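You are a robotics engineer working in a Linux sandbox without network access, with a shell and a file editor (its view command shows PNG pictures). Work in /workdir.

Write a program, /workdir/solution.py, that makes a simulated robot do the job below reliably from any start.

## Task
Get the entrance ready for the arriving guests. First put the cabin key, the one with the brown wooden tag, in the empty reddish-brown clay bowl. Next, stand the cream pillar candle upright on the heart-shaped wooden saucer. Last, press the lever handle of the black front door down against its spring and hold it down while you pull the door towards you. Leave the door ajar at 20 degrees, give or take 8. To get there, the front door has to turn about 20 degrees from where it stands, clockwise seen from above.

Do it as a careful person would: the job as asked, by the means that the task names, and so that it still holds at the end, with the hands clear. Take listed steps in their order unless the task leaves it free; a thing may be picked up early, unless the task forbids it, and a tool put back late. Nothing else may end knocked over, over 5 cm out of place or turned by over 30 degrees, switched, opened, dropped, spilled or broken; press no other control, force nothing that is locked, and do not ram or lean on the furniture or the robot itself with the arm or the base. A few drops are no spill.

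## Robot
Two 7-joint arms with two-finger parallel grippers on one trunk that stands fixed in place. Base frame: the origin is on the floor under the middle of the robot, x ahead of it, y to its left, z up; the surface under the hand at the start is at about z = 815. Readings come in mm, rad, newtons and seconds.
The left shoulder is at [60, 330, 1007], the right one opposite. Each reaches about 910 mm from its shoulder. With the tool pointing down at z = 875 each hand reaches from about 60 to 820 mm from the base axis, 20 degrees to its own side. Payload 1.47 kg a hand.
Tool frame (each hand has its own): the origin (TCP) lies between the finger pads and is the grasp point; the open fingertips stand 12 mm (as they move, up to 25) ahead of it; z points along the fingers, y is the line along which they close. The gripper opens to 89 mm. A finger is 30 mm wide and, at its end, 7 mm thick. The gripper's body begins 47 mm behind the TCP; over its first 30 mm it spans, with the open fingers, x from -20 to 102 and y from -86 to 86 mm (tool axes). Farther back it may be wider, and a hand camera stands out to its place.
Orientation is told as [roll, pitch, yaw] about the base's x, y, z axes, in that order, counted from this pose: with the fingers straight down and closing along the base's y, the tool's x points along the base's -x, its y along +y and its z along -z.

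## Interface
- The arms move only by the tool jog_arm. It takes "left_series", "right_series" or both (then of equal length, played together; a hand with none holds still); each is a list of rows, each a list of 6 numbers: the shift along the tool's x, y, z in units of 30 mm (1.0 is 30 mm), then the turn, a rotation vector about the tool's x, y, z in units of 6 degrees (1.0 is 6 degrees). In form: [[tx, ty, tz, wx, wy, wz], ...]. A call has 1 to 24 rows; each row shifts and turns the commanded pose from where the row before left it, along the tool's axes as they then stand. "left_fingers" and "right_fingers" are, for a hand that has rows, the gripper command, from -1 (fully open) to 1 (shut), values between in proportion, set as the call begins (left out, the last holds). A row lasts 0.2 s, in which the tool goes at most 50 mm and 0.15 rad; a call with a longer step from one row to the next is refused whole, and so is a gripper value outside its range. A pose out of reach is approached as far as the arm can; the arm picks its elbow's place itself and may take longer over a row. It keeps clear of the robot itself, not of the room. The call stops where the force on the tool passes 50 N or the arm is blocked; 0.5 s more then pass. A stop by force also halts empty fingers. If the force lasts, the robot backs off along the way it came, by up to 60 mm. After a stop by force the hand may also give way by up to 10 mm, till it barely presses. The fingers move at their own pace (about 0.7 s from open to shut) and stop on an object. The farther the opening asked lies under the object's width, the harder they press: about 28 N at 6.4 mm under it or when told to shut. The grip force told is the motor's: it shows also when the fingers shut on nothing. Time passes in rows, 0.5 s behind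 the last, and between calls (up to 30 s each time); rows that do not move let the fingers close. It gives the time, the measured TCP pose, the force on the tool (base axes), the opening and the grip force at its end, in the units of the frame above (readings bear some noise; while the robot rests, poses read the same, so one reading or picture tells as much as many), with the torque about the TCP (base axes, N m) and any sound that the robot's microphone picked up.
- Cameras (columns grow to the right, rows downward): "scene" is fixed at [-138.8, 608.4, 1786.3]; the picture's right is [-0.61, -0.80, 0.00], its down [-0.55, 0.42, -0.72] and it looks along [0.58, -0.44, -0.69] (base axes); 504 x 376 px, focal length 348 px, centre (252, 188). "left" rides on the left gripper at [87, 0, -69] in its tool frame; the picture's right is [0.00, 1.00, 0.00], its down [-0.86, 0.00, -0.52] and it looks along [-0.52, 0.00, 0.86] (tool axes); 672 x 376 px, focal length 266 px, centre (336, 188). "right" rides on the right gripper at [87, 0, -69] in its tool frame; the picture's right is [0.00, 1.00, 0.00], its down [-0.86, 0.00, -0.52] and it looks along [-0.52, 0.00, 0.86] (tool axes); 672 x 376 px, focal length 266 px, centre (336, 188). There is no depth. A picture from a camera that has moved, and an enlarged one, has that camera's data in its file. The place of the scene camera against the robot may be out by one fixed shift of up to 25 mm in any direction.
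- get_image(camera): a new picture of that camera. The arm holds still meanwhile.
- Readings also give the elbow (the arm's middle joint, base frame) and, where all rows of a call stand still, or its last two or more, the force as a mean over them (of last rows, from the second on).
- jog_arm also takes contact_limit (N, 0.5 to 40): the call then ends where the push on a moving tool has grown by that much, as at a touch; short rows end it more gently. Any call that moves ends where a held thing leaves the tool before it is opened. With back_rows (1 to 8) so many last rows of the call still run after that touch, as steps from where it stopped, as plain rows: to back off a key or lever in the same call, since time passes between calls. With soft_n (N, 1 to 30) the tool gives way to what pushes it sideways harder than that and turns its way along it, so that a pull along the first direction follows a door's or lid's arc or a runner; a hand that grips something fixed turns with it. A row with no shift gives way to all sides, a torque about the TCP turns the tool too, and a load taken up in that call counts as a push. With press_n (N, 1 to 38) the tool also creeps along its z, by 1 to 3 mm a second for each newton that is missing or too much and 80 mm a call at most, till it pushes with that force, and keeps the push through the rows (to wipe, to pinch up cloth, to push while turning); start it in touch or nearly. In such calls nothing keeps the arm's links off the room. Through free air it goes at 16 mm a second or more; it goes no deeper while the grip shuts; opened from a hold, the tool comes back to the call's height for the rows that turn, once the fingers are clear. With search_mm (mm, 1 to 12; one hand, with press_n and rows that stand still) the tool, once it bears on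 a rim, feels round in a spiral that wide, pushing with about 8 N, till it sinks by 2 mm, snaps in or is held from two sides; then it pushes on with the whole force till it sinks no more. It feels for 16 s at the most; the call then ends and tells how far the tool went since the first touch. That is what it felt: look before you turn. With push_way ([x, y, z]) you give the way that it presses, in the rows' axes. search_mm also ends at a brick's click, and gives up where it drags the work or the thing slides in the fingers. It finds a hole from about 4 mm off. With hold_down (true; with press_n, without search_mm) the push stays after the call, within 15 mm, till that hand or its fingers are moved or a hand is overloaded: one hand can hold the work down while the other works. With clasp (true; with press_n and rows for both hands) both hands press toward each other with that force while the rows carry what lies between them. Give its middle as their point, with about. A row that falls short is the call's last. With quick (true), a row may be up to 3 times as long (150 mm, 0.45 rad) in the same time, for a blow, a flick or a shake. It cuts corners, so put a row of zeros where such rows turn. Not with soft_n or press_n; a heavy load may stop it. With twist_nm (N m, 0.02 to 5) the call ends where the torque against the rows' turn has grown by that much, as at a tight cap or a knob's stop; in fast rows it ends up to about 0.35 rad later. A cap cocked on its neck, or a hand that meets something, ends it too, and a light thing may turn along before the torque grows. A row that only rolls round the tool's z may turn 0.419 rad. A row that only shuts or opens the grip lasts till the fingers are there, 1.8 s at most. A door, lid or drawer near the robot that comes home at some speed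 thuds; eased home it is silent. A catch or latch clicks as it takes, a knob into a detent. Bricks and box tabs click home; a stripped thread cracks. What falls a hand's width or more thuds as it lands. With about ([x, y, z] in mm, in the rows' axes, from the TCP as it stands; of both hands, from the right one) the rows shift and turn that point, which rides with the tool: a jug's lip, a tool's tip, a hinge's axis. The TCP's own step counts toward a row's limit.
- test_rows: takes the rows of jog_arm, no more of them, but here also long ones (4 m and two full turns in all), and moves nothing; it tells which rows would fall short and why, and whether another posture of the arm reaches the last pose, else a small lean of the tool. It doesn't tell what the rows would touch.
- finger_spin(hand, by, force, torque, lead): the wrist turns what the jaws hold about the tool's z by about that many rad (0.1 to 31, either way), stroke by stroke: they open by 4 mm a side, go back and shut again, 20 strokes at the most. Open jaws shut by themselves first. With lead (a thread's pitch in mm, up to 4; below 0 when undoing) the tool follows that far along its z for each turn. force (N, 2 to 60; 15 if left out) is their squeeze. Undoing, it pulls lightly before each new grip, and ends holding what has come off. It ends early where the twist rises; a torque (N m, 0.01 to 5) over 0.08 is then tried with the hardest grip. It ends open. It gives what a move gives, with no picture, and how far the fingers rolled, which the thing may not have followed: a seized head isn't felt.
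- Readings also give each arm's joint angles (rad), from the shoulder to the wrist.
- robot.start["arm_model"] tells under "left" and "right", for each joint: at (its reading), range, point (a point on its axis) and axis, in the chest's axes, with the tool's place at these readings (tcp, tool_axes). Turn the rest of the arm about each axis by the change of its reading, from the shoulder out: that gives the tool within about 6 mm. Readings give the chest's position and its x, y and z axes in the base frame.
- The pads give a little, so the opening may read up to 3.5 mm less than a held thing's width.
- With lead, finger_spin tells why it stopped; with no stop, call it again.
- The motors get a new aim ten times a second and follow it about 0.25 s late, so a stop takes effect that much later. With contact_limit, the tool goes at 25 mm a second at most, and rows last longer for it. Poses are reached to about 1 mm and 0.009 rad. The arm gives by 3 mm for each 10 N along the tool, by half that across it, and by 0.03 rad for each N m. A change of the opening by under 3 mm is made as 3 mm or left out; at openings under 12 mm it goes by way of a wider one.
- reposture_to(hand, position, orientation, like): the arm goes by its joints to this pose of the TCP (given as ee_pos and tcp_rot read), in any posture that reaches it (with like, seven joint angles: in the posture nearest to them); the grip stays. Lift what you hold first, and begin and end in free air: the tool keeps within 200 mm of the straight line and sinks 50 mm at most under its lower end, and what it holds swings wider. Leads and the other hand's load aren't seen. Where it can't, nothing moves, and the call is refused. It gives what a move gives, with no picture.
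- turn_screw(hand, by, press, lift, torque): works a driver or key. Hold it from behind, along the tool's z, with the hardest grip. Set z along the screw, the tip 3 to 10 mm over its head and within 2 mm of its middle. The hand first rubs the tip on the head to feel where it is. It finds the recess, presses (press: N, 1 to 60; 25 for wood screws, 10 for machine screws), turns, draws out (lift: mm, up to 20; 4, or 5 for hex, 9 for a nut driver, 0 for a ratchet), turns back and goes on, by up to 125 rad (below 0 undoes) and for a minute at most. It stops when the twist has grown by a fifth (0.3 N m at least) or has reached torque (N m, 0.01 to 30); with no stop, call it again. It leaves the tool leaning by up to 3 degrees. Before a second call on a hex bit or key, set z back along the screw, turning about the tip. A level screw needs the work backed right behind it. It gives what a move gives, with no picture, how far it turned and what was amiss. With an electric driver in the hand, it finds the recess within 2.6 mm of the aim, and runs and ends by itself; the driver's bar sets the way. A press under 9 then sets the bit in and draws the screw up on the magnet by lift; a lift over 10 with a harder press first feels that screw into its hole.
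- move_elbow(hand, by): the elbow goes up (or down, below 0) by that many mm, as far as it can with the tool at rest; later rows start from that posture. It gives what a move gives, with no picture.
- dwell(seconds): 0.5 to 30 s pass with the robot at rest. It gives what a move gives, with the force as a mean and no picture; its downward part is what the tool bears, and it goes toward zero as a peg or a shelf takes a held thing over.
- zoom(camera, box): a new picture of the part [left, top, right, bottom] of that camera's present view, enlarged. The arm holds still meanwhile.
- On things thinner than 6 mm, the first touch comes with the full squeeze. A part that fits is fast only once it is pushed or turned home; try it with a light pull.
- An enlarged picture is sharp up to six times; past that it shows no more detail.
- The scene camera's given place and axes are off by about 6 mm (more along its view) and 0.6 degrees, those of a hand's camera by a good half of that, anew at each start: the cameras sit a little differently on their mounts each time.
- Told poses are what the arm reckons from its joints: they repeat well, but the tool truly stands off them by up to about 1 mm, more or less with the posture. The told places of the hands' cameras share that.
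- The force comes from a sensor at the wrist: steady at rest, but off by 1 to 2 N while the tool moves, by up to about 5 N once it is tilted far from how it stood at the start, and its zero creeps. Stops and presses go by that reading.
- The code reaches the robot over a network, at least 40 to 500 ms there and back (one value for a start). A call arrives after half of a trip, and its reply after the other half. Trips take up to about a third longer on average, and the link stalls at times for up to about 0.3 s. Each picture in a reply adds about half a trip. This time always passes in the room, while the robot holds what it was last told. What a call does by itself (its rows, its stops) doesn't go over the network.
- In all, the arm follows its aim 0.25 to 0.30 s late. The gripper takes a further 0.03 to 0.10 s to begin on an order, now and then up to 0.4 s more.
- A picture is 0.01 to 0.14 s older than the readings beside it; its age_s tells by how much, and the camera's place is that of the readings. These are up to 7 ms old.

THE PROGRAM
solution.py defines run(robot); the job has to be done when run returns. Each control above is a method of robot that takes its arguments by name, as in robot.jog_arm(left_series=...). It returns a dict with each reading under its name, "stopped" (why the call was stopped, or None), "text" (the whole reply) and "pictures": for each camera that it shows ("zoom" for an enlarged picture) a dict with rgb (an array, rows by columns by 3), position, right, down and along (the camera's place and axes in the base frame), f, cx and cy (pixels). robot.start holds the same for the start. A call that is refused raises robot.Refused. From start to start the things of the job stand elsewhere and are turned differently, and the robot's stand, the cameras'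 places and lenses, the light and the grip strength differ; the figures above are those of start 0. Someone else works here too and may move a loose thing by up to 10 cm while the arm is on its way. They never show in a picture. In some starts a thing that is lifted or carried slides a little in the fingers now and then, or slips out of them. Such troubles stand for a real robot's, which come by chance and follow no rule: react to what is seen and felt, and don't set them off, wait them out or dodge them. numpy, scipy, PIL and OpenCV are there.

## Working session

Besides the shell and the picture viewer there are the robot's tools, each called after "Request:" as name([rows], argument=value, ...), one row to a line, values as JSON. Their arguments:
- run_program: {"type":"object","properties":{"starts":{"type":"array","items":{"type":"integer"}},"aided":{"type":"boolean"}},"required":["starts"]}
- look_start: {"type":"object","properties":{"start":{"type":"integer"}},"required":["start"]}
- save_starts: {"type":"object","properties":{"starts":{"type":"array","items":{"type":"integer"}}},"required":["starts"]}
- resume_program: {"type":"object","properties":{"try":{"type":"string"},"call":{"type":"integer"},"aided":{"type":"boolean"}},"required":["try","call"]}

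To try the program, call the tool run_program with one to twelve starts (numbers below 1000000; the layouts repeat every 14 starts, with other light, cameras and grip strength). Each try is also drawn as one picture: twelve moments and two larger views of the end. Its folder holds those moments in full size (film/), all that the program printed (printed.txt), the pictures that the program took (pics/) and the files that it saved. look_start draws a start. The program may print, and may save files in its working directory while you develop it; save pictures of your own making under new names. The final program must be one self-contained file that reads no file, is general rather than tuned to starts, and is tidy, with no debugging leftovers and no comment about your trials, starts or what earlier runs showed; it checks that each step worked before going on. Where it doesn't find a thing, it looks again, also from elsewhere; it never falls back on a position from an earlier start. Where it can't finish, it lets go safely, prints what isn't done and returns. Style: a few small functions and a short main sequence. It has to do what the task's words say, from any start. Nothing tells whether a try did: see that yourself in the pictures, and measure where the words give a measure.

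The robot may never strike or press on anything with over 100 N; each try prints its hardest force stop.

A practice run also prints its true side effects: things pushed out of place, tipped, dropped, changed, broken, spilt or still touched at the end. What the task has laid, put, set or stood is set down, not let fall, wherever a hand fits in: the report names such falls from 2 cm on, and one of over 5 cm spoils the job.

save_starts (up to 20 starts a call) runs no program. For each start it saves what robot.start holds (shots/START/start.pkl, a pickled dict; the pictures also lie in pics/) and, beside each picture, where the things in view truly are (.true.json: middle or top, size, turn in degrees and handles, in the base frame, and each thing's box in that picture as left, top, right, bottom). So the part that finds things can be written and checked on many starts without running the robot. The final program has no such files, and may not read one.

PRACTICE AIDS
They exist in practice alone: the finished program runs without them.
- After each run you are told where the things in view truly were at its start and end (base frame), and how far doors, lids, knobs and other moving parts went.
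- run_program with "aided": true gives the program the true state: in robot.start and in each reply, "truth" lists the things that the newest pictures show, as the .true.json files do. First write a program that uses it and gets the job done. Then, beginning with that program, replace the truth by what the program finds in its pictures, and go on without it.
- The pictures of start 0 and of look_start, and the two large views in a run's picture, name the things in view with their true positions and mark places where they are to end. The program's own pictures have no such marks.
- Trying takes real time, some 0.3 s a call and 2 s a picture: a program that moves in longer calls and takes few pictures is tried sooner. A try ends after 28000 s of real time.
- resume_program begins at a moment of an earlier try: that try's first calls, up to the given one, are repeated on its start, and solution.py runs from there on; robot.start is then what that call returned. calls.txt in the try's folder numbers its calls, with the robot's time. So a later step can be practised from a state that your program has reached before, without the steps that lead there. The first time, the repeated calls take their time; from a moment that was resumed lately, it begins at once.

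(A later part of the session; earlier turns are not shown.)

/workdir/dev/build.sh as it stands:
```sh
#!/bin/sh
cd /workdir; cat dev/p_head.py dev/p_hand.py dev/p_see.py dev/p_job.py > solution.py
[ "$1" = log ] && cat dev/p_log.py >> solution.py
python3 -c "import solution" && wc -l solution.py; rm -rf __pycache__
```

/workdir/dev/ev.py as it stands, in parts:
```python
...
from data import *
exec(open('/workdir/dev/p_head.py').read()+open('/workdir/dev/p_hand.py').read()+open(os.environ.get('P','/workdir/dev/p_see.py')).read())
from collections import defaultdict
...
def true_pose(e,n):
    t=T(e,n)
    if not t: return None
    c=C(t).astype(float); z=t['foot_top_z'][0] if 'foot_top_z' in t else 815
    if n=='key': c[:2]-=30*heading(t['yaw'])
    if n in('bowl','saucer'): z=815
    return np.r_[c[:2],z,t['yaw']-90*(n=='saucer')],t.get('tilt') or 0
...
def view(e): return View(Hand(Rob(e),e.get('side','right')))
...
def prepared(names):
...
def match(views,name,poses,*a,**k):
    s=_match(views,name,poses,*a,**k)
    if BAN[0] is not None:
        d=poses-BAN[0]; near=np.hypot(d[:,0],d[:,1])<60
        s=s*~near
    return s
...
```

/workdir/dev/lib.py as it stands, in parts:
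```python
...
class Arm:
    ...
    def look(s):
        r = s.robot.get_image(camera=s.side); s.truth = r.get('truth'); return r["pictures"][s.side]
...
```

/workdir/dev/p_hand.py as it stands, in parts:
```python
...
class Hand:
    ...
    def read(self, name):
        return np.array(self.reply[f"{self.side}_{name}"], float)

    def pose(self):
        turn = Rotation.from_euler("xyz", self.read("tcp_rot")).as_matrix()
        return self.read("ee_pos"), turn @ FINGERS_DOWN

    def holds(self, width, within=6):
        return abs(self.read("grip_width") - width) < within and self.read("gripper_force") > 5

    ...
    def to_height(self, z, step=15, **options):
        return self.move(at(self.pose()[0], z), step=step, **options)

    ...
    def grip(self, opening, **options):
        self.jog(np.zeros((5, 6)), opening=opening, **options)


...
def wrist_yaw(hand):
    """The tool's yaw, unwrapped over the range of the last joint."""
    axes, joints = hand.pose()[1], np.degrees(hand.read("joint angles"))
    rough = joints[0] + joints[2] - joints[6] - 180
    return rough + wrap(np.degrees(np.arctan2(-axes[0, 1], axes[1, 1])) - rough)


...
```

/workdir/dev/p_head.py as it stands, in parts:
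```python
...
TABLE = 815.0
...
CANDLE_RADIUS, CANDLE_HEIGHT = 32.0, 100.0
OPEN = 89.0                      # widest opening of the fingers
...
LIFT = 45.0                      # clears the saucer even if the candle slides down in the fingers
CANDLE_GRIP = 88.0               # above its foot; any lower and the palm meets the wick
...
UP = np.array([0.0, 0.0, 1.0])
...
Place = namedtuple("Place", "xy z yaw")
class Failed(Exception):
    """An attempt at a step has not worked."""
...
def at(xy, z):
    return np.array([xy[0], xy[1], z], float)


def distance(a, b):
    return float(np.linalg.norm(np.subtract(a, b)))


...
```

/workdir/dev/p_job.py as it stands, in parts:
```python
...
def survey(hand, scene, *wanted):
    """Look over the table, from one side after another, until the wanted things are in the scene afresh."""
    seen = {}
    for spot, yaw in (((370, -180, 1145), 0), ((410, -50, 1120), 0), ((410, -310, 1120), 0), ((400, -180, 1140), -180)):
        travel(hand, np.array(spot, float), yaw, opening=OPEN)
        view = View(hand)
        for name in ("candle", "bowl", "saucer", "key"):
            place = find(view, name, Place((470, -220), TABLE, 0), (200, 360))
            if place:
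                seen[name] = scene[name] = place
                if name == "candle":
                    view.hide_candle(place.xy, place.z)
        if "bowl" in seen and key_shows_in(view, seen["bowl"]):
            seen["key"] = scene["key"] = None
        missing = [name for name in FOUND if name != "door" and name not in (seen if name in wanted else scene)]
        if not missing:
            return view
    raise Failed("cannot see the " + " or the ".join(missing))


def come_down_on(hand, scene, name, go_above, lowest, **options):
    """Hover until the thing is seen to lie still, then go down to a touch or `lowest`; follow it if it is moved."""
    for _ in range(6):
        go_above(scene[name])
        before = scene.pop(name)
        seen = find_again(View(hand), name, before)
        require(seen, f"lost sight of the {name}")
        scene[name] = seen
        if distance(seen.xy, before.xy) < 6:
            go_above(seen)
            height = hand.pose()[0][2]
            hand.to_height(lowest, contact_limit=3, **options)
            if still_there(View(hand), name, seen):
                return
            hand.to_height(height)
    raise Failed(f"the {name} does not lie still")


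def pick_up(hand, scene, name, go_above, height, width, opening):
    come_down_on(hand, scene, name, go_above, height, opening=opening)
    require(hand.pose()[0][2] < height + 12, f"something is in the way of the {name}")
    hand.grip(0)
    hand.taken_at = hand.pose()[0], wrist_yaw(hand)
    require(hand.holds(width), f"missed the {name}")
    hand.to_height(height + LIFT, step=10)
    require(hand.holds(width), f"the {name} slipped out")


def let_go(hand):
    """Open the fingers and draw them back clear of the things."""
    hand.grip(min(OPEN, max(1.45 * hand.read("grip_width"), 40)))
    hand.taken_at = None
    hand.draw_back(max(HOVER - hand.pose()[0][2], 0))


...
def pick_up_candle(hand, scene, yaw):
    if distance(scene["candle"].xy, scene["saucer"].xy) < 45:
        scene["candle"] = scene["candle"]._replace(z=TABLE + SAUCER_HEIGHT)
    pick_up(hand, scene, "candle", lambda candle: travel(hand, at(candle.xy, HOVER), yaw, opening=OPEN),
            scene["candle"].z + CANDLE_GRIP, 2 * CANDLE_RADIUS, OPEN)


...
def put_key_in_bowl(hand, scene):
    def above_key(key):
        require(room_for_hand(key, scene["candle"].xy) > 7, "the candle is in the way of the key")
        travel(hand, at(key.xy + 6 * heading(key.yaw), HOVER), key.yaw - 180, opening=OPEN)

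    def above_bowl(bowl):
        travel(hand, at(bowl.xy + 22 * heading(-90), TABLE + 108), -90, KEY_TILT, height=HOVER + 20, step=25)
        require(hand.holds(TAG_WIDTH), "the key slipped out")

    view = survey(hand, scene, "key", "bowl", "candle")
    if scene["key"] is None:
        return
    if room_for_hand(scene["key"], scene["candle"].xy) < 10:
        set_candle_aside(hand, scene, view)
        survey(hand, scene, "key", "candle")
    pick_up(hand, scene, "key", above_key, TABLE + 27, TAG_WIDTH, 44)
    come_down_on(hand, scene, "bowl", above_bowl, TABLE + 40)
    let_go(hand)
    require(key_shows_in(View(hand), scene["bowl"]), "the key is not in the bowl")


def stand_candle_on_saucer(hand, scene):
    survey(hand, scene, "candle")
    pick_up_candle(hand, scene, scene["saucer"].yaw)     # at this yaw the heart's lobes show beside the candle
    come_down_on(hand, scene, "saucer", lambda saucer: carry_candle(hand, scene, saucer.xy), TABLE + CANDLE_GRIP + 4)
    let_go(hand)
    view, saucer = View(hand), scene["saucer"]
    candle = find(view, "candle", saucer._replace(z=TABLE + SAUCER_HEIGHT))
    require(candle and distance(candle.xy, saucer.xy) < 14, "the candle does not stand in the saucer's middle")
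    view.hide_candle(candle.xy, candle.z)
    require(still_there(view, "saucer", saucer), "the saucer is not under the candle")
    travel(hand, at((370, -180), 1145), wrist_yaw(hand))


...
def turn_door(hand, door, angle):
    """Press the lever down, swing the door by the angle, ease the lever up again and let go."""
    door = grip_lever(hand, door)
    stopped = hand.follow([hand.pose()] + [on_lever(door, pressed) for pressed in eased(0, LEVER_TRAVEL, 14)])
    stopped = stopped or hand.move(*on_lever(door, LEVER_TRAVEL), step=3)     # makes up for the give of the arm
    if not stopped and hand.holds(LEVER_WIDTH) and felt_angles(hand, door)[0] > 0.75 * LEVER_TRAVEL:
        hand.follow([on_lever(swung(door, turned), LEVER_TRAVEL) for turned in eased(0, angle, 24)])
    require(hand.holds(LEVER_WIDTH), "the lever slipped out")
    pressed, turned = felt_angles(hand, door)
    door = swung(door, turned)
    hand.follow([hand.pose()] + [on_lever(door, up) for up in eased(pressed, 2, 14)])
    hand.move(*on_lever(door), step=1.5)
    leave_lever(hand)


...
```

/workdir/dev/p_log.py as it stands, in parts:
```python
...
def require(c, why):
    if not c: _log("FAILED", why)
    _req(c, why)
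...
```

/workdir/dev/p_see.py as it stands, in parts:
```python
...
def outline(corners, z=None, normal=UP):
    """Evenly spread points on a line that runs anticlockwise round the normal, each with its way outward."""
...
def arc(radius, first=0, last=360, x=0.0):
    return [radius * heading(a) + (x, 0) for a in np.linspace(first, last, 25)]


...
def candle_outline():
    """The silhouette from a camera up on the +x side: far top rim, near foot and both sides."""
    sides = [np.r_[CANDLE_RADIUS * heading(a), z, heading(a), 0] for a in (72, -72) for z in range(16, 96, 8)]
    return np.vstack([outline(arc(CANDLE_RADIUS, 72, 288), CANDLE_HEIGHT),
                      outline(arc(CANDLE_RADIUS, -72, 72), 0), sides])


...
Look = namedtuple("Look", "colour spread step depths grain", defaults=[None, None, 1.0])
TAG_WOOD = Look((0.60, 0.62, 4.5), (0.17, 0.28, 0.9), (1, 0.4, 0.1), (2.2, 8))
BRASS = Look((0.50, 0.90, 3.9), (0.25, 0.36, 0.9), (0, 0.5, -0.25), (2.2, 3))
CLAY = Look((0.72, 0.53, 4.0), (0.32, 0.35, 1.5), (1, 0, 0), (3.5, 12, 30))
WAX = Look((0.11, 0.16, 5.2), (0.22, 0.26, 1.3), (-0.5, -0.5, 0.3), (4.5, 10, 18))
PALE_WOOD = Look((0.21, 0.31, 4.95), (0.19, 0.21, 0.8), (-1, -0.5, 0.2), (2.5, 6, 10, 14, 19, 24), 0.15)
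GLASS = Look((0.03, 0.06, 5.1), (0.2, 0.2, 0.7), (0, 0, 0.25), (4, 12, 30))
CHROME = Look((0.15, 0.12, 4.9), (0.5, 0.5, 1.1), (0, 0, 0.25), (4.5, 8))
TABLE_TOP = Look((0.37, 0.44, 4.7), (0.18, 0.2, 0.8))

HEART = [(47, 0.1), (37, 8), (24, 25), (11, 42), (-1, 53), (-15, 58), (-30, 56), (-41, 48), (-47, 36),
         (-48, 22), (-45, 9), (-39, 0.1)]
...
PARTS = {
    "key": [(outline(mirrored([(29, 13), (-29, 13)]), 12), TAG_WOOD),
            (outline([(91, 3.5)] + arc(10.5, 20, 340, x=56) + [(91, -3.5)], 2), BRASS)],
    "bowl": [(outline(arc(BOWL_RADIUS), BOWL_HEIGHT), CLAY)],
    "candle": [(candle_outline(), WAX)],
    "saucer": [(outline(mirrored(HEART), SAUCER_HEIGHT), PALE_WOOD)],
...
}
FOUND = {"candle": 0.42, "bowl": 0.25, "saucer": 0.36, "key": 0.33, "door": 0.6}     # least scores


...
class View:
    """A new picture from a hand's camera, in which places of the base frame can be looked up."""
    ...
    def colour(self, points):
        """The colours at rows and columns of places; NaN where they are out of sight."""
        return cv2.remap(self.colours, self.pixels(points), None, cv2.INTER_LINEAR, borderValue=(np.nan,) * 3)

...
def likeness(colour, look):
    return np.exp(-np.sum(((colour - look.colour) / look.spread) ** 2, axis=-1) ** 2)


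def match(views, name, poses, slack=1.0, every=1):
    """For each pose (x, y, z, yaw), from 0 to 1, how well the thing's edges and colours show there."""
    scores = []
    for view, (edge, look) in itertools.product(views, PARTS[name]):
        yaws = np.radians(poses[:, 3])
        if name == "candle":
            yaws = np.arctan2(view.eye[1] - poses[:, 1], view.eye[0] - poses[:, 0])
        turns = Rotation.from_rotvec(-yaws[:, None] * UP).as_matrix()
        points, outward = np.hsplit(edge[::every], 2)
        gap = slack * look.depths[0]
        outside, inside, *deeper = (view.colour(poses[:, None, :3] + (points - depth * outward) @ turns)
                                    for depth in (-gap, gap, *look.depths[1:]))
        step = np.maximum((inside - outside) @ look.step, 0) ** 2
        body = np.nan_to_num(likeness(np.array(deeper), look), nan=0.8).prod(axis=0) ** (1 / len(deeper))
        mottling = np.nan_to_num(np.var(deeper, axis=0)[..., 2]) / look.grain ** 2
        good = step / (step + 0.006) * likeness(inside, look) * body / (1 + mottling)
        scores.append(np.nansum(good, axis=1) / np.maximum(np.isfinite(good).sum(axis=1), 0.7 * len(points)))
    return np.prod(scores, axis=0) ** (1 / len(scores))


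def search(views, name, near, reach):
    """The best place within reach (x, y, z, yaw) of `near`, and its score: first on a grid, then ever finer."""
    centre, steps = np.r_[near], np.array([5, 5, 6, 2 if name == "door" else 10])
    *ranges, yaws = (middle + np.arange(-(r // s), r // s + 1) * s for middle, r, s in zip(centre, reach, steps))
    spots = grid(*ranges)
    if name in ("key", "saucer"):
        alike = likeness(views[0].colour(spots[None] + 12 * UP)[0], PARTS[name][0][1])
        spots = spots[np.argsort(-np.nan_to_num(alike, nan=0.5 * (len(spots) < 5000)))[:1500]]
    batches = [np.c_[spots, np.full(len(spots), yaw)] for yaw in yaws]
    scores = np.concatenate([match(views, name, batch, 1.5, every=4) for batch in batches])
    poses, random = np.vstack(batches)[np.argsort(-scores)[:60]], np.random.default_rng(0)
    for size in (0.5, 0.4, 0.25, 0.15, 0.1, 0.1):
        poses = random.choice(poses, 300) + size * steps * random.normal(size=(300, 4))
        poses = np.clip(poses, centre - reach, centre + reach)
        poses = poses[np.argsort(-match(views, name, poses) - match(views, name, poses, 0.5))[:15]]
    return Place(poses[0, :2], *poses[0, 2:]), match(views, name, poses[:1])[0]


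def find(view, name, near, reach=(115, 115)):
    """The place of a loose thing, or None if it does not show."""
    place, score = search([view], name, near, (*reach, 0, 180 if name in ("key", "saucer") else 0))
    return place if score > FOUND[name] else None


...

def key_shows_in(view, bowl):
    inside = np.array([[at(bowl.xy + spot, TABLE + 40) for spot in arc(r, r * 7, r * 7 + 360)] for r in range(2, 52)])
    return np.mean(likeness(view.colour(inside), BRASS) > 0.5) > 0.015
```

```bash
cd /workdir; cp dev/p_see.py dev/p_see_old.py; python3 - <<'E'
p='dev/p_see.py'; s=open(p).read()
def rep(a,b):
    global s
    assert s.count(a)==1,a
    s=s.replace(a,b)
rep('''    return np.exp(-np.sum(((colour - look.colour) / look.spread) ** 2, axis=-1) ** 2)''','''    off = colour - np.float32(look.colour)
    return np.exp(-np.sum(((off - off[..., 2:] * BROWNING) / np.float32(look.spread)) ** 2, axis=-1) ** 2)''')
rep('''WAX = Look((0.11, 0.16, 5.2), (0.22, 0.26, 1.3),''','''WAX = Look((0.13, 0.17, 5.1), (0.17, 0.17, 1.5),''')
rep('''PALE_WOOD = Look((0.21, 0.31, 4.95), (0.19, 0.21, 0.8), (-1, -0.5, 0.2), (2.5, 6, 10, 14, 19, 24), 0.15)''','''PALE_WOOD = Look((0.23, 0.34, 4.95), (0.15, 0.18, 1.3), (-0.9, -0.45, 0.25), (2.5, 6, 10, 14, 19, 24), 0.12)''')
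rep('''TABLE_TOP = Look((0.37, 0.44, 4.7), (0.18, 0.2, 0.8))
''','''TABLE_TOP = Look((0.37, 0.44, 4.7), (0.18, 0.2, 0.8))
BROWNING = np.float32([-0.2, -0.15, 0])     # in the shade, everything takes on the table's colour
''')
rep('''    """The silhouette from a camera up on the +x side: far top rim, near foot and both sides."""''','''    """As seen from up on the +x side: the top's rim, the near half of the foot and both sides."""''')
rep('''    return np.vstack([outline(arc(CANDLE_RADIUS, 72, 288), CANDLE_HEIGHT),
                      outline(arc(CANDLE_RADIUS, -72, 72), 0), sides])''','''    return np.vstack([outline(arc(CANDLE_RADIUS), CANDLE_HEIGHT), outline(arc(CANDLE_RADIUS, -72, 72), 0), sides])''')
rep('''        step = np.maximum((inside - outside) @ look.step, 0) ** 2
''','''        step = np.maximum((inside - outside) @ look.step, 0) ** 2
        step += (inside - outside) ** 2 @ (0.5, 0.5, 0.05) * (1 - likeness(outside, TABLE_TOP))
''')
rep('''    centre, steps = np.r_[near], np.array([5, 5, 6, 2 if name == "door" else 10])
''','''    coarse = 1.5 if name == "saucer" else 1
    centre, steps = np.r_[near], coarse * np.array([5, 5, 6, 2 if name == "door" else 10])
''')
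rep('''    if name in ("key", "saucer"):
        alike = likeness(views[0].colour(spots[None] + 12 * UP)[0], PARTS[name][0][1])
        spots = spots[np.argsort(-np.nan_to_num(alike, nan=0.5 * (len(spots) < 5000)))[:1500]]
''','''    if name == "key":
        spots = spots[np.argsort(-likeness(views[0].colour(spots[None] + 12 * UP)[0], TAG_WOOD))[:1500]]
''')
rep("match(views, name, batch, 1.5, every=4)","match(views, name, batch, 1.5 * coarse, every=4)")
a=s.index("def find(view"); b=s.index("def key_shows_in")
s=s[:a]+'''def find(view, name, last=None):
    """The place of a loose thing on the table, or None. Where it was last seen, a fainter match will do."""
    turn = 180 if name in ("key", "saucer") else 0
    place, score = search([view], name, Place((470, -220), TABLE, 0), (200, 360, 0, turn))
    if last:
        same, faint = search([view], name, last, (15, 15, 0, 10))
        if faint > max(FAINT * FOUND[name], score - 0.1):
            return same
    return place if score > FOUND[name] else None


def still_there(view, name, place):
    return search([view], name, place, (7, 7, 0, 5))[1] > FAINT * FOUND[name]


'''+s[b:]
rep('''FOUND = {"candle": 0.42, "bowl": 0.25, "saucer": 0.36, "key": 0.33, "door": 0.6}     # least scores
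''','''FOUND = {"candle": 0.5, "bowl": 0.42, "saucer": 0.46, "key": 0.33, "door": 0.6}     # least scores
FAINT = 0.6
''')
open(p,'w').write(s)

p='dev/p_job.py'; s=open(p).read()
rep("place = find(view, name, Place((470, -220), TABLE, 0), (200, 360))","place = find(view, name, scene.get(name))")
a=s.index("def come_down_on"); b=s.index("def let_go")
s=s[:a]+'''def come_down_on(hand, scene, name, go_above, lowest, **options):
    """Hover until the thing is seen to lie still, then go down to a touch or to `lowest` over its foot."""
    been_down = False
    for _ in range(8):
        go_above(scene[name])
        before = scene.pop(name)
        seen = find(View(hand), name, before)
        require(seen, f"lost sight of the {name}")
        scene[name] = seen
        if distance(seen.xy, before.xy) > 6:
            been_down = False
            continue
        go_above(seen)
        height = hand.pose()[0][2]
        hand.to_height(seen.z + lowest, contact_limit=3, **options)
        if been_down or still_there(View(hand), name, seen):     # if in doubt, the view from above decides
            return
        been_down = True
        hand.to_height(height)
    raise Failed(f"the {name} does not lie still")


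def pick_up(hand, scene, name, go_above, height, width, opening):
    come_down_on(hand, scene, name, go_above, height, opening=opening)
    require(hand.pose()[0][2] < scene[name].z + height + 14, f"something is in the way of the {name}")
    hand.grip(0)
    hand.taken_at = hand.pose()[0], wrist_yaw(hand)
    require(hand.holds(width), f"missed the {name}")
    hand.to_height(TABLE + height + LIFT, step=10)
    require(hand.holds(width), f"the {name} slipped out")


'''+s[b:]
rep("            scene[\"candle\"].z + CANDLE_GRIP, 2 * CANDLE_RADIUS, OPEN)","            CANDLE_GRIP, 2 * CANDLE_RADIUS, OPEN)")
rep('above_key, TABLE + 27,','above_key, 27,')
rep('above_bowl, TABLE + 40)','above_bowl, 40)')
rep('saucer.xy), TABLE + CANDLE_GRIP + 4)','saucer.xy), CANDLE_GRIP + 4)')
open(p,'w').write(s)
E
cat > /tmp/door.py <<'E'
import sys; sys.path.insert(0,'/workdir/dev')
from ev import *
for f in sorted(glob.glob('/workdir/runs/*/views.pkl')):
    L=pickle.load(open(f,'rb')); prev=None; out=[]
    for e in L:
        if e['side']!='left': continue
        v=view(e)
        for n,near,reach,res,s in e['searches']:
            p,s2=search([prev,v] if e['who'][0]=='find_door' else [v],n,Place(near[:2],*near[2:]),reach)
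            out.append(f"{(np.r_[p]-res).round(1)} {s:.2f}>{s2:.2f}")
        prev=v
    print(f[-18:-10],*out)
A={0:[],1:[]}
for e,n,kind,v,tp in prepared(['bowl']):
    k=true_pose(e,'key')
    if kind=='low' or e['reply']['right_grip_width']<35 or not k: continue
    p,s=search([v],n,Place(tp[:2],tp[2],0),(12,12,0,0))
    inside=np.array([[at(p.xy+spot,TABLE+40) for spot in arc(r,r*7,r*7+360)] for r in range(2,52)])
    A[int(distance(k[0][:2],tp[:2])<50)].append(np.mean(likeness(v.colour(inside),BRASS)>.5))
for f in sorted(glob.glob('/workdir/runs/*/views.pkl')):
    for e in pickle.load(open(f,'rb')):
        if e['who'][0]=='put_key_in_bowl' and e['truth']:
            v=view(e); p=true_pose(e,'bowl')[0]; inside=np.array([[at(p[:2]+spot,TABLE+40) for spot in arc(r,r*7,r*7+360)] for r in range(2,52)])
            print('after release',np.mean(likeness(v.colour(inside),BRASS)>.5).round(3),end='; ')
print(); print('empty',len(A[0]),np.sort(A[0])[-6:].round(3)*100,'with key',len(A[1]),np.sort(A[1])[:8].round(3)*100)
E
OMP_NUM_THREADS=1 python3 /tmp/door.py
```

```text
start113 [-1.8  1.4  1.2 -0. ] 0.89>0.92 [-0.2  0.2  0.3 -0.1] 0.89>0.92 [ 0.4 -0.6 -0.3  0.1] 0.69>0.81
start116 [0.4 0.5 0.7 0.2] 0.89>0.89 [1.  0.1 0.3 0.2] 0.89>0.90 [ 0.1 -0.1  0.6  0.4] 0.70>0.81
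start118 [1.1 0.1 0.2 0.4] 0.88>0.91 [ 1.6 -0.4 -0.1  0.4] 0.88>0.92 [ 1.1 -1.  -0.3  0.7] 0.71>0.82
start120 [-0.8  0.6  0.7  0.1] 0.84>0.85 [ 0.7 -0.6 -0.4 -0.1] 0.84>0.86 [ 0.6 -0.8  0.   0.7] 0.70>0.76
start122 [-1.   1.8  1.   0. ] 0.81>0.81 [ 0.3 -0.   0.3 -0.1] 0.81>0.82 [0.  0.1 1.6 1.1] 0.70>0.77
start124 [0.4 0.2 0.1 0.2] 0.91>0.94 [ 0.4 -0.  -0.2 -0.1] 0.91>0.94 [ 1.4 -1.2  1.5  1.9] 0.69>0.78
start125
after release 0.062; after release 0.054; after release 0.054; after release 0.057; after release 0.025; after release 0.054; after release 0.034; 
empty 73 [0.  0.  0.  0.  0.  0.1] with key 37 [1.3 2.2 2.3 2.3 4.  4.2 4.3 4.6]
```

```bash
cd /workdir; sed -i 's/BRASS) > 0.5) > 0.015/BRASS) > 0.5) > 0.006/' dev/p_see.py; grep -h " | " runs/01[23]*/log.txt | cut -c1-170 | head -30; grep -A9 "grip/grip_lever" runs/013_start11[38]/log.txt | cut -c23-170
```

```text
105.3 turn_door/set_door_ajar [ 426.  505. 1023.] w15.5 g28 F[ 5. 11.  1.]  | heard: thud
128.1 turn_door/set_door_ajar [ 428.  511. 1022.] w15.7 g28 F[4. 7. 2.]  | heard: thud
175.9 turn_door/set_door_ajar [ 428.  504. 1020.] w15.5 g28 F[ 6. 11.  0.]  | heard: thud
129.5 turn_door/set_door_ajar [ 426.  499. 1023.] w15.6 g22 F[ 6. 12.  0.]  | heard: thud
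123.0 turn_door/set_door_ajar [ 428.  503. 1021.] w15.6 g21 F[ 8. 16.  0.]  | heard: thud
txt:102.3 grip/grip_lever [ 645.  452. 1020.] w15.7 g28 F[2. 1. 2.] 
txt-105.8 turn_door/set_door_ajar [645. 434. 971.] w16.0 g28 F[0. 3. 7.] 
txt-106.8 turn_door/set_door_ajar [646. 433. 970.] w16.0 g28 F[ 1.  5. 11.] 
txt-112.1 turn_door/set_door_ajar [422. 491. 969.] w16.0 g28 F[4. 8. 6.] 
txt-115.6 turn_door/set_door_ajar [ 430.  507. 1014.] w15.7 g28 F[3. 7. 2.] 
txt-117.0 turn_door/set_door_ajar [ 429.  508. 1019.] w15.7 g28 F[2. 6. 0.] 
txt-119.5 grip/leave_lever [ 429.  508. 1019.] w55.0 g0 F[-0.  1. -0.] 
txt-121.9 draw_back/leave_lever [ 359.  531. 1124.] w55.0 g0 F[-0.  1. -0.] 
txt-   v17 door r15 [ 451.   419.8 1022.6  -18.8] 0.69
txt-door angle 20.5

txt:137.7 grip/grip_lever [ 642.  453. 1024.] w15.6 g28 F[ 2. -1.  2.] 
txt-141.4 turn_door/set_door_ajar [641. 438. 972.] w16.0 g27 F[1. 4. 4.] 
txt-142.7 turn_door/set_door_ajar [642. 437. 971.] w16.4 g26 F[2. 9. 5.] 
txt-148.3 turn_door/set_door_ajar [421. 494. 972.] w16.4 g27 F[ 9. 17. -0.] 
txt-152.1 turn_door/set_door_ajar [ 428.  509. 1021.] w15.6 g27 F[ 8. 15. -0.] 
txt-153.8 turn_door/set_door_ajar [ 426.  509. 1024.] w15.6 g28 F[ 9. 16. -0.] 
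txt-157.1 grip/leave_lever [ 426.  509. 1024.] w55.2 g0 F[ 0.  0. -0.] 
txt-159.8 draw_back/leave_lever [ 356.  529. 1128.] w55.2 g0 F[ 0.  0. -1.] 
txt-   v18 door r15 [ 446.5  424.1 1026.6  -19.9] 0.71
txt-door angle 20.5
```

```bash
cd /workdir; sed -i 's/eased(pressed, 2, 14)/eased(pressed, 4, 14)/; s/hand.move(\*on_lever(door), step=1.5)/hand.move(*on_lever(door), step=0.5)/' dev/p_job.py; dev/build.sh log
```

```text
644 solution.py
```

Request:
run_program(starts=[125,104,126,127,128,129,131,133,135,137], aided=true)

```text
start 125: the program ran to its end; ended at 162 s after 61 calls; force stops 0; side effects: none; picture: runs/014_start125/film.png
truly, at the start (base frame, mm): cabin key middle [382.0, -217.0, 822.0], turned -148.0 degrees; clay bowl top [389.0, -400.0, 819.0], turned 90.0 degrees; pillar candle middle [505.0, -75.0, 865.0], turned 12.0 degrees; heart saucer middle [378.0, -88.0, 821.0], turned -148.0 degrees; front door middle [722.0, 650.0, 999.0], turned to 0.0 degrees (shut 0.0, open 100.0); red wine bottle middle [620.0, -80.0, 1450.0], turned -94.0 degrees; red wine bottle middle [620.0, -170.0, 1450.0], turned -94.0 degrees; red wine bottle middle [620.0, -260.0, 1450.0], turned -102.0 degrees; wax firelighter middle [505.0, -345.0, 829.0], turned -89.0 degrees; wax firelighter middle [539.0, -345.0, 829.0], turned -91.0 degrees; clay bowl middle [389.0, -400.0, 843.0], turned 90.0 degrees; front door lever middle [722.0, 361.0, 1021.0], turned to -0.0 degrees (shut 0.0, open 40.0); wax firelighter middle [575.0, -344.0, 829.0], turned -92.0 degrees; wax firelighter middle [504.0, -390.0, 829.0], turned -91.0 degrees
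truly, at the end (base frame, mm): cabin key middle [390.0, -385.0, 853.0], turned 91.0 degrees; clay bowl top [389.0, -401.0, 819.0], turned 91.0 degrees; pillar candle middle [378.0, -87.0, 877.0], turned 12.0 degrees; heart saucer middle [379.0, -87.0, 821.0], turned -148.0 degrees; front door middle [585.0, 666.0, 999.0], turned to 20.2 degrees (shut 0.0, open 100.0); front door lever middle [486.0, 395.0, 1021.0], turned to -0.0 degrees (shut 0.0, open 40.0); red wine bottle middle [620.0, -170.0, 1450.0], turned -94.0 degrees; clay bowl middle [389.0, -401.0, 843.0], turned 91.0 degrees; red wine bottle middle [620.0, -260.0, 1450.0], turned -102.0 degrees; wax firelighter middle [505.0, -345.0, 829.0], turned -89.0 degrees; red wine bottle middle [620.0, -80.0, 1450.0], turned -94.0 degrees; wax firelighter middle [539.0, -345.0, 829.0], turned -91.0 degrees; wax firelighter middle [504.0, -390.0, 829.0], turned -91.0 degrees; red wine bottle middle [620.0, -350.0, 1450.0], turned -96.0 degrees; wax firelighter middle [540.0, -389.0, 829.0], turned -89.0 degrees; firelighter tin middle [539.0, -390.0, 830.0], turned -90.0 degrees
truly, parts that move: front door turns from 0 (shut) to 100 (open) degrees: 0 at the start, 0 to 20.2 on the way, 20.2 at the end; front door lever turns from 0 (shut) to 40 (open) degrees: -0 at the start, -0 to 40 on the way, -0 at the end
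The key is in the bowl, the candle on the saucer and the door ajar.

start 104: the program ran to its end; ended at 164 s after 74 calls; force stops 0; side effects: none; picture: runs/014_start104/film.png
truly, at the start (base frame, mm): cabin key middle [394.0, -136.0, 822.0], turned 3.0 degrees; clay bowl top [430.0, -379.0, 819.0], turned 90.0 degrees; pillar candle middle [345.0, -239.0, 865.0], turned 174.0 degrees; heart saucer middle [448.0, -25.0, 821.0], turned -77.0 degrees; front door middle [722.0, 700.0, 999.0], turned to 0.0 degrees (shut 0.0, open 100.0); red wine bottle middle [620.0, -120.0, 1450.0], turned -94.0 degrees; red wine bottle middle [620.0, -30.0, 1450.0], turned -94.0 degrees; red wine bottle middle [620.0, -210.0, 1450.0], turned -102.0 degrees; red wine bottle middle [620.0, -300.0, 1450.0], turned -96.0 degrees; front door lever middle [722.0, 411.0, 1021.0], turned to -0.0 degrees (shut 0.0, open 40.0); white wine bottle middle [620.0, -410.0, 1450.0], turned -85.0 degrees
truly, at the end (base frame, mm): cabin key middle [428.0, -361.0, 854.0], turned 89.0 degrees; clay bowl top [429.0, -380.0, 819.0], turned 90.0 degrees; pillar candle middle [447.0, -21.0, 877.0], turned 173.0 degrees; heart saucer middle [448.0, -25.0, 821.0], turned -77.0 degrees; front door middle [587.0, 715.0, 999.0], turned to 20.0 degrees (shut 0.0, open 100.0); front door lever middle [488.0, 444.0, 1021.0], turned to -0.0 degrees (shut 0.0, open 40.0); clay bowl middle [429.0, -380.0, 843.0], turned 90.0 degrees; red wine bottle middle [620.0, -210.0, 1450.0], turned -102.0 degrees; red wine bottle middle [620.0, -120.0, 1450.0], turned -94.0 degrees; wax firelighter middle [546.0, -324.0, 829.0], turned -89.0 degrees; red wine bottle middle [620.0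, -300.0, 1450.0], turned -96.0 degrees; red wine bottle middle [620.0, -30.0, 1450.0], turned -94.0 degrees; wax firelighter middle [580.0, -324.0, 829.0], turned -91.0 degrees; wax firelighter middle [545.0, -369.0, 829.0], turned -91.0 degrees; wax firelighter middle [581.0, -368.0, 829.0], turned -89.0 degrees; wax firelighter middle [616.0, -323.0, 829.0], turned -92.0 degrees
truly, parts that move: front door turns from 0 (shut) to 100 (open) degrees: 0 at the start, 0 to 20 on the way, 20 at the end; front door lever turns from 0 (shut) to 40 (open) degrees: -0 at the start, -0 to 40 on the way, -0 at the end
The key is in the bowl, the candle on the saucer and the door ajar.

start 126: the program ran to its end; ended at 204 s after 84 calls; force stops 0; side effects: none; picture: runs/014_start126/film.png
truly, at the start (base frame, mm): cabin key middle [367.0, -211.0, 822.0], turned -39.0 degrees; clay bowl top [389.0, -350.0, 819.0], turned 90.0 degrees; pillar candle middle [498.0, -136.0, 865.0], turned 104.0 degrees; heart saucer middle [394.0, -50.0, 821.0], turned 90.0 degrees; front door middle [722.0, 700.0, 999.0], turned to 0.0 degrees (shut 0.0, open 100.0); red wine bottle middle [620.0, -119.0, 1450.0], turned -94.0 degrees; red wine bottle middle [620.0, -30.0, 1450.0], turned -94.0 degrees; red wine bottle middle [621.0, -210.0, 1450.0], turned -102.0 degrees; red wine bottle middle [620.0, -300.0, 1450.0], turned -96.0 degrees; white wine bottle middle [621.0, -410.0, 1450.0], turned -85.0 degrees; clay bowl middle [389.0, -350.0, 843.0], turned 90.0 degrees; wax firelighter middle [505.0, -295.0, 829.0], turned -89.0 degrees
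truly, at the end (base frame, mm): cabin key middle [389.0, -333.0, 853.0], turned 91.0 degrees; clay bowl top [389.0, -351.0, 819.0], turned 90.0 degrees; pillar candle middle [391.0, -51.0, 877.0], turned 103.0 degrees; heart saucer middle [395.0, -49.0, 821.0], turned 90.0 degrees; front door middle [586.0, 716.0, 999.0], turned to 20.0 degrees (shut 0.0, open 100.0); front door lever middle [487.0, 444.0, 1021.0], turned to -0.0 degrees (shut 0.0, open 40.0); clay bowl middle [389.0, -351.0, 843.0], turned 90.0 degrees; wax firelighter middle [505.0, -295.0, 829.0], turned -89.0 degrees; red wine bottle middle [621.0, -210.0, 1450.0], turned -102.0 degrees; red wine bottle middle [620.0, -119.0, 1450.0], turned -94.0 degrees; wax firelighter middle [539.0, -295.0, 829.0], turned -91.0 degrees; wax firelighter middle [504.0, -340.0, 829.0], turned -91.0 degrees; red wine bottle middle [620.0, -300.0, 1450.0], turned -96.0 degrees; wax firelighter middle [540.0, -338.0, 829.0], turned -89.0 degrees; wax firelighter middle [575.0, -294.0, 829.0], turned -92.0 degrees; firelighter tin middle [539.0, -340.0, 830.0], turned -90.0 degrees
truly, parts that move: front door turns from 0 (shut) to 100 (open) degrees: 0 at the start, 0 to 20 on the way, 20 at the end; front door lever turns from 0 (shut) to 40 (open) degrees: -0 at the start, -0 to 40 on the way, -0 at the end
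Attempt given up: the candle is in the way of the key
The key is in the bowl, the candle on the saucer and the door ajar.

start 127: the program ran to its end; ended at 132 s after 55 calls; force stops 0; side effects: none; picture: runs/014_start127/film.png
truly, at the start (base frame, mm): cabin key middle [365.0, -210.0, 822.0], turned 132.0 degrees; clay bowl top [430.0, -393.0, 819.0], turned 90.0 degrees; pillar candle middle [490.0, -257.0, 865.0], turned 10.0 degrees; heart saucer middle [400.0, -61.0, 821.0], turned 127.0 degrees; front door middle [722.0, 700.0, 999.0], turned to 0.0 degrees (shut 0.0, open 100.0); clay bowl middle [430.0, -393.0, 843.0], turned 90.0 degrees; red wine bottle middle [620.0, -120.0, 1450.0], turned -94.0 degrees; wax firelighter middle [546.0, -338.0, 829.0], turned -89.0 degrees; red wine bottle middle [620.0, -210.0, 1450.0], turned -102.0 degrees; red wine bottle middle [620.0, -30.0, 1450.0], turned -94.0 degrees; wax firelighter middle [580.0, -338.0, 829.0], turned -91.0 degrees; wax firelighter middle [545.0, -383.0, 829.0], turned -91.0 degrees; wax firelighter middle [616.0, -337.0, 829.0], turned -92.0 degrees; red wine bottle middle [620.0, -300.0, 1450.0], turned -96.0 degrees; wax firelighter middle [581.0, -382.0, 829.0], turned -89.0 degrees; firelighter tin middle [580.0, -383.0, 830.0], turned -90.0 degrees
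truly, at the end (base frame, mm): cabin key middle [430.0, -378.0, 853.0], turned 91.0 degrees; clay bowl top [430.0, -394.0, 819.0], turned 90.0 degrees; pillar candle middle [400.0, -62.0, 877.0], turned 10.0 degrees; heart saucer middle [401.0, -61.0, 821.0], turned 127.0 degrees; front door middle [586.0, 716.0, 999.0], turned to 20.1 degrees (shut 0.0, open 100.0); front door lever middle [487.0, 444.0, 1021.0], turned to -0.0 degrees (shut 0.0, open 40.0); red wine bottle middle [620.0, -210.0, 1450.0], turned -102.0 degrees; red wine bottle middle [620.0, -120.0, 1450.0], turned -94.0 degrees; clay bowl middle [430.0, -394.0, 843.0], turned 90.0 degrees; red wine bottle middle [620.0, -300.0, 1450.0], turned -96.0 degrees; wax firelighter middle [546.0, -338.0, 829.0], turned -89.0 degrees; red wine bottle middle [620.0, -30.0, 1450.0], turned -94.0 degrees; wax firelighter middle [580.0, -338.0, 829.0], turned -91.0 degrees; wax firelighter middle [545.0, -383.0, 829.0], turned -91.0 degrees; wax firelighter middle [616.0, -337.0, 829.0], turned -92.0 degrees; wax firelighter middle [581.0, -382.0, 829.0], turned -89.0 degrees
truly, parts that move: front door turns from 0 (shut) to 100 (open) degrees: 0 at the start, 0 to 20.1 on the way, 20.1 at the end; front door lever turns from 0 (shut) to 40 (open) degrees: -0 at the start, -0 to 40 on the way, -0 at the end
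The key is in the bowl, the candle on the saucer and the door ajar.

start 128: the program ran to its end; ended at 227 s after 90 calls; force stops 0; side effects: none; picture: runs/014_start128/film.png
truly, at the start (base frame, mm): cabin key middle [380.0, -221.0, 822.0], turned 90.0 degrees; clay bowl top [430.0, -371.0, 819.0], turned 90.0 degrees; pillar candle middle [466.0, -233.0, 865.0], turned -111.0 degrees; heart saucer middle [387.0, -41.0, 821.0], turned -57.0 degrees; front door middle [722.0, 750.0, 999.0], turned to 0.0 degrees (shut 0.0, open 100.0); red wine bottle middle [620.0, -70.0, 1450.0], turned -94.0 degrees; red wine bottle middle [620.0, -160.0, 1450.0], turned -102.0 degrees; red wine bottle middle [620.0, 20.0, 1450.0], turned -94.0 degrees; red wine bottle middle [620.0, -250.0, 1450.0], turned -96.0 degrees; clay bowl middle [430.0, -371.0, 843.0], turned 90.0 degrees; wax firelighter middle [546.0, -316.0, 829.0], turned -89.0 degrees; wax firelighter middle [580.0, -316.0, 829.0], turned -91.0 degrees; white wine bottle middle [620.0, -360.0, 1450.0], turned -85.0 degrees; wax firelighter middle [545.0, -361.0, 829.0], turned -91.0 degrees
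truly, at the end (base frame, mm): cabin key middle [429.0, -355.0, 854.0], turned 90.0 degrees; clay bowl top [429.0, -374.0, 819.0], turned 91.0 degrees; pillar candle middle [386.0, -38.0, 877.0], turned -112.0 degrees; heart saucer middle [387.0, -40.0, 821.0], turned -57.0 degrees; front door middle [585.0, 766.0, 999.0], turned to 20.2 degrees (shut 0.0, open 100.0); front door lever middle [485.0, 495.0, 1021.0], turned to -0.0 degrees (shut 0.0, open 40.0); clay bowl middle [429.0, -374.0, 843.0], turned 91.0 degrees; red wine bottle middle [620.0, -160.0, 1450.0], turned -102.0 degrees; red wine bottle middle [620.0, -250.0, 1450.0], turned -96.0 degrees; wax firelighter middle [546.0, -316.0, 829.0], turned -89.0 degrees; red wine bottle middle [620.0, -70.0, 1450.0], turned -94.0 degrees; wax firelighter middle [580.0, -316.0, 829.0], turned -91.0 degrees; wax firelighter middle [545.0, -361.0, 829.0], turned -91.0 degrees; white wine bottle middle [620.0, -360.0, 1450.0], turned -85.0 degrees; wax firelighter middle [581.0, -360.0, 829.0], turned -89.0 degrees; red wine bottle middle [620.0, 20.0, 1450.0], turned -94.0 degrees
truly, parts that move: front door turns from 0 (shut) to 100 (open) degrees: 0 at the start, 0 to 20.2 on the way, 20.2 at the end; front door lever turns from 0 (shut) to 40 (open) degrees: -0 at the start, -0 to 38.7 on the way, -0 at the end
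Attempt given up: the candle is in the way of the key
The key is in the bowl, the candle on the saucer and the door ajar.

start 129: the program ran to its end; ended at 511 s after 158 calls; force stops 0; side effects: table candle tipped; picture: runs/014_start129/film.png
truly, at the start (base frame, mm): cabin key middle [380.0, -156.0, 822.0], turned 90.0 degrees; clay bowl top [430.0, -306.0, 819.0], turned 90.0 degrees; pillar candle middle [497.0, -142.0, 865.0], turned 94.0 degrees; heart saucer middle [489.0, -23.0, 821.0], turned 64.0 degrees; front door middle [722.0, 700.0, 999.0], turned to 0.0 degrees (shut 0.0, open 100.0); red wine bottle middle [620.0, -120.0, 1450.0], turned -94.0 degrees; red wine bottle middle [620.0, -30.0, 1450.0], turned -94.0 degrees; red wine bottle middle [620.0, -210.0, 1450.0], turned -102.0 degrees; clay bowl middle [430.0, -306.0, 843.0], turned 90.0 degrees; wax firelighter middle [546.0, -251.0, 829.0], turned -89.0 degrees; red wine bottle middle [620.0, -300.0, 1450.0], turned -96.0 degrees; wax firelighter middle [580.0, -251.0, 829.0], turned -91.0 degrees; wax firelighter middle [545.0, -296.0, 829.0], turned -91.0 degrees; wax firelighter middle [616.0, -250.0, 829.0], turned -92.0 degrees; wax firelighter middle [581.0, -295.0, 829.0], turned -89.0 degrees; firelighter tin middle [580.0, -296.0, 830.0], turned -90.0 degrees
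truly, at the end (base frame, mm): cabin key middle [433.0, -289.0, 854.0], turned 91.0 degrees; clay bowl top [430.0, -308.0, 819.0], turned 90.0 degrees; pillar candle middle [499.0, -135.0, 847.0], turned 16.0 degrees; heart saucer middle [495.0, -8.0, 821.0], turned 64.0 degrees; front door middle [722.0, 700.0, 999.0], turned to 0.0 degrees (shut 0.0, open 100.0); wax firelighter middle [546.0, -251.0, 829.0], turned -89.0 degrees; wax firelighter middle [580.0, -251.0, 829.0], turned -91.0 degrees; wax firelighter middle [545.0, -296.0, 829.0], turned -91.0 degrees; wax firelighter middle [616.0, -250.0, 829.0], turned -92.0 degrees; clay bowl middle [430.0, -308.0, 843.0], turned 90.0 degrees; wax firelighter middle [581.0, -295.0, 829.0], turned -89.0 degrees; firelighter tin middle [580.0, -296.0, 830.0], turned -90.0 degrees; wax firelighter middle [616.0, -294.0, 829.0], turned -94.0 degrees; wax firelighter middle [546.0, -340.0, 829.0], turned -89.0 degrees; wax firelighter middle [581.0, -340.0, 829.0], turned -89.0 degrees; wax firelighter middle [616.0, -340.0, 829.0], turned -92.0 degrees
truly, parts that move: front door turns from 0 (shut) to 100 (open) degrees: 0 at the start, 0 to 0 on the way, 0 at the end; front door lever turns from 0 (shut) to 40 (open) degrees: -0 at the start, -0 to -0 on the way, -0 at the end
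Attempt given up: the candle slipped out
Attempt given up: lost sight of the candle
Attempt given up: lost sight of the candle
Attempt given up: lost sight of the candle
Attempt given up: lost sight of the candle
Attempt given up: lost sight of the candle
Attempt given up: lost sight of the candle
Attempt given up: lost sight of the candle
Attempt given up: lost sight of the candle
Attempt given up: lost sight of the candle
Not done: candle on the saucer, door ajar

start 131: the program ran to its end; ended at 185 s after 72 calls; force stops 0; side effects: none; picture: runs/014_start131/film.png
truly, at the start (base frame, mm): cabin key middle [380.0, -239.0, 822.0], turned 90.0 degrees; clay bowl top [430.0, -389.0, 819.0], turned 90.0 degrees; pillar candle middle [454.0, -220.0, 865.0], turned 36.0 degrees; heart saucer middle [473.0, -35.0, 821.0], turned 25.0 degrees; front door middle [722.0, 700.0, 999.0], turned to 0.0 degrees (shut 0.0, open 100.0); front door lever middle [722.0, 412.0, 1021.0], turned to -0.0 degrees (shut 0.0, open 40.0)
truly, at the end (base frame, mm): cabin key middle [428.0, -374.0, 854.0], turned 90.0 degrees; clay bowl top [429.0, -393.0, 819.0], turned 90.0 degrees; pillar candle middle [470.0, -36.0, 877.0], turned 45.0 degrees; heart saucer middle [473.0, -35.0, 821.0], turned 25.0 degrees; front door middle [586.0, 716.0, 999.0], turned to 20.0 degrees (shut 0.0, open 100.0); front door lever middle [487.0, 445.0, 1021.0], turned to -0.0 degrees (shut 0.0, open 40.0); clay bowl middle [429.0, -393.0, 843.0], turned 90.0 degrees; wax firelighter middle [546.0, -334.0, 829.0], turned -89.0 degrees; wax firelighter middle [580.0, -334.0, 829.0], turned -91.0 degrees; wax firelighter middle [545.0, -378.0, 829.0], turned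 -91.0 degrees; wax firelighter middle [581.0, -377.0, 829.0], turned -89.0 degrees; wax firelighter middle [616.0, -333.0, 829.0], turned -92.0 degrees; firelighter tin middle [580.0, -379.0, 830.0], turned -90.0 degrees; wax firelighter middle [546.0, -423.0, 829.0], turned -89.0 degrees; wax firelighter middle [616.0, -377.0, 829.0], turned -94.0 degrees
truly, parts that move: front door turns from 0 (shut) to 100 (open) degrees: 0 at the start, 0 to 20 on the way, 20 at the end; front door lever turns from 0 (shut) to 40 (open) degrees: -0 at the start, -0 to 40 on the way, -0 at the end
The key is in the bowl, the candle on the saucer and the door ajar.

start 133: the program ran to its end; ended at 223 s after 87 calls; force stops 0; side effects: none; picture: runs/014_start133/film.png
truly, at the start (base frame, mm): cabin key middle [394.0, -245.0, 822.0], turned 63.0 degrees; clay bowl top [382.0, -438.0, 819.0], turned 161.0 degrees; pillar candle middle [494.0, -257.0, 865.0], turned 44.0 degrees; heart saucer middle [385.0, -27.0, 821.0], turned 50.0 degrees; front door middle [722.0, 700.0, 999.0], turned to 0.0 degrees (shut 0.0, open 100.0); red wine bottle middle [620.0, -120.0, 1450.0], turned -94.0 degrees; wax firelighter middle [580.0, -295.0, 829.0], turned -89.0 degrees; red wine bottle middle [620.0, -210.0, 1450.0], turned -102.0 degrees; red wine bottle middle [620.0, -30.0, 1450.0], turned -94.0 degrees; wax firelighter middle [614.0, -295.0, 829.0], turned -91.0 degrees; wax firelighter middle [579.0, -340.0, 829.0], turned -91.0 degrees; clay bowl middle [382.0, -438.0, 843.0], turned 161.0 degrees; red wine bottle middle [620.0, -300.0, 1450.0], turned -96.0 degrees; wax firelighter middle [615.0, -339.0, 829.0], turned -89.0 degrees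; wax firelighter middle [650.0, -294.0, 829.0], turned -92.0 degrees; firelighter tin middle [614.0, -340.0, 830.0], turned -90.0 degrees
truly, at the end (base frame, mm): cabin key middle [380.0, -417.0, 855.0], turned 89.0 degrees; clay bowl top [382.0, -438.0, 819.0], turned 161.0 degrees; pillar candle middle [385.0, -27.0, 877.0], turned 40.0 degrees; heart saucer middle [385.0, -27.0, 821.0], turned 50.0 degrees; front door middle [587.0, 715.0, 999.0], turned to 20.0 degrees (shut 0.0, open 100.0); front door lever middle [488.0, 444.0, 1021.0], turned to -0.0 degrees (shut 0.0, open 40.0); wax firelighter middle [580.0, -295.0, 829.0], turned -89.0 degrees; red wine bottle middle [620.0, -30.0, 1450.0], turned -94.0 degrees; clay bowl middle [382.0, -438.0, 843.0], turned 161.0 degrees; wax firelighter middle [579.0, -340.0, 829.0], turned -91.0 degrees; wax firelighter middle [614.0, -295.0, 829.0], turned -91.0 degrees; wax firelighter middle [615.0, -339.0, 829.0], turned -89.0 degrees; wax firelighter middle [580.0, -384.0, 829.0], turned -89.0 degrees; firelighter tin middle [614.0, -340.0, 830.0], turned -90.0 degrees; wax firelighter middle [650.0, -294.0, 829.0], turned -92.0 degrees; wax firelighter middle [615.0, -384.0, 829.0], turned -89.0 degrees
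truly, parts that move: front door turns from 0 (shut) to 100 (open) degrees: 0 at the start, 0 to 20 on the way, 20 at the end; front door lever turns from 0 (shut) to 40 (open) degrees: -0 at the start, -0 to 40 on the way, -0 at the end
Attempt given up: the key slipped out
Attempt given up: the candle is in the way of the key
The key is in the bowl, the candle on the saucer and the door ajar.

start 135: the program ran to its end; ended at 150 s after 64 calls; force stops 0; side effects: none; picture: runs/014_start135/film.png
truly, at the start (base frame, mm): cabin key middle [430.0, -318.0, 822.0], turned 90.0 degrees; clay bowl top [480.0, -468.0, 819.0], turned 90.0 degrees; pillar candle middle [528.0, -322.0, 865.0], turned -153.0 degrees; heart saucer middle [533.0, -139.0, 821.0], turned 14.0 degrees; front door middle [772.0, 650.0, 999.0], turned to 0.0 degrees (shut 0.0, open 100.0); red wine bottle middle [670.0, -169.0, 1450.0], turned -94.0 degrees; red wine bottle middle [670.0, -80.0, 1450.0], turned -94.0 degrees; red wine bottle middle [671.0, -259.0, 1450.0], turned -102.0 degrees; red wine bottle middle [670.0, -350.0, 1450.0], turned -96.0 degrees
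truly, at the end (base frame, mm): cabin key middle [480.0, -451.0, 853.0], turned 90.0 degrees; clay bowl top [480.0, -468.0, 819.0], turned 90.0 degrees; pillar candle middle [538.0, -136.0, 877.0], turned -152.0 degrees; heart saucer middle [536.0, -138.0, 821.0], turned 14.0 degrees; front door middle [637.0, 665.0, 999.0], turned to 19.8 degrees (shut 0.0, open 100.0); front door lever middle [539.0, 394.0, 1021.0], turned to -0.0 degrees (shut 0.0, open 40.0); red wine bottle middle [670.0, -169.0, 1450.0], turned -94.0 degrees; red wine bottle middle [671.0, -259.0, 1450.0], turned -102.0 degrees; red wine bottle middle [670.0, -80.0, 1450.0], turned -94.0 degrees; clay bowl middle [480.0, -468.0, 843.0], turned 90.0 degrees; red wine bottle middle [670.0, -350.0, 1450.0], turned -96.0 degrees
truly, parts that move: front door turns from 0 (shut) to 100 (open) degrees: 0 at the start, 0 to 19.9 on the way, 19.8 at the end; front door lever turns from 0 (shut) to 40 (open) degrees: -0 at the start, -0 to 40 on the way, -0 at the end
The key is in the bowl, the candle on the saucer and the door ajar.

start 137: the program ran to its end; ended at 118 s after 53 calls; force stops 0; side effects: none; picture: runs/014_start137/film.png
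truly, at the start (base frame, mm): cabin key middle [444.0, -126.0, 822.0], turned 166.0 degrees; clay bowl top [452.0, -381.0, 819.0], turned -88.0 degrees; pillar candle middle [495.0, -239.0, 865.0], turned 111.0 degrees; heart saucer middle [500.0, -3.0, 821.0], turned 11.0 degrees; front door middle [772.0, 750.0, 999.0], turned to 0.0 degrees (shut 0.0, open 100.0); red wine bottle middle [670.0, -70.0, 1450.0], turned -94.0 degrees; red wine bottle middle [670.0, -160.0, 1450.0], turned -102.0 degrees; red wine bottle middle [670.0, 20.0, 1450.0], turned -94.0 degrees; clay bowl middle [452.0, -381.0, 843.0], turned -88.0 degrees; wax firelighter middle [596.0, -316.0, 829.0], turned -89.0 degrees; red wine bottle middle [670.0, -250.0, 1450.0], turned -96.0 degrees
truly, at the end (base frame, mm): cabin key middle [452.0, -364.0, 854.0], turned 90.0 degrees; clay bowl top [452.0, -382.0, 819.0], turned -88.0 degrees; pillar candle middle [499.0, -3.0, 877.0], turned 109.0 degrees; heart saucer middle [500.0, -3.0, 821.0], turned 11.0 degrees; front door middle [638.0, 765.0, 999.0], turned to 19.8 degrees (shut 0.0, open 100.0); front door lever middle [541.0, 493.0, 1021.0], turned to -0.0 degrees (shut 0.0, open 40.0); clay bowl middle [452.0, -382.0, 843.0], turned -88.0 degrees; wax firelighter middle [596.0, -316.0, 829.0], turned -89.0 degrees; wax firelighter middle [595.0, -361.0, 829.0], turned -91.0 degrees; wax firelighter middle [630.0, -316.0, 829.0], turned -91.0 degrees; wax firelighter middle [631.0, -360.0, 829.0], turned -89.0 degrees; wax firelighter middle [596.0, -405.0, 829.0], turned -89.0 degrees
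truly, parts that move: front door turns from 0 (shut) to 100 (open) degrees: 0 at the start, 0 to 19.9 on the way, 19.8 at the end; front door lever turns from 0 (shut) to 40 (open) degrees: -0 at the start, -0 to 39.8 on the way, -0 at the end
The key is in the bowl, the candle on the saucer and the door ajar.
```

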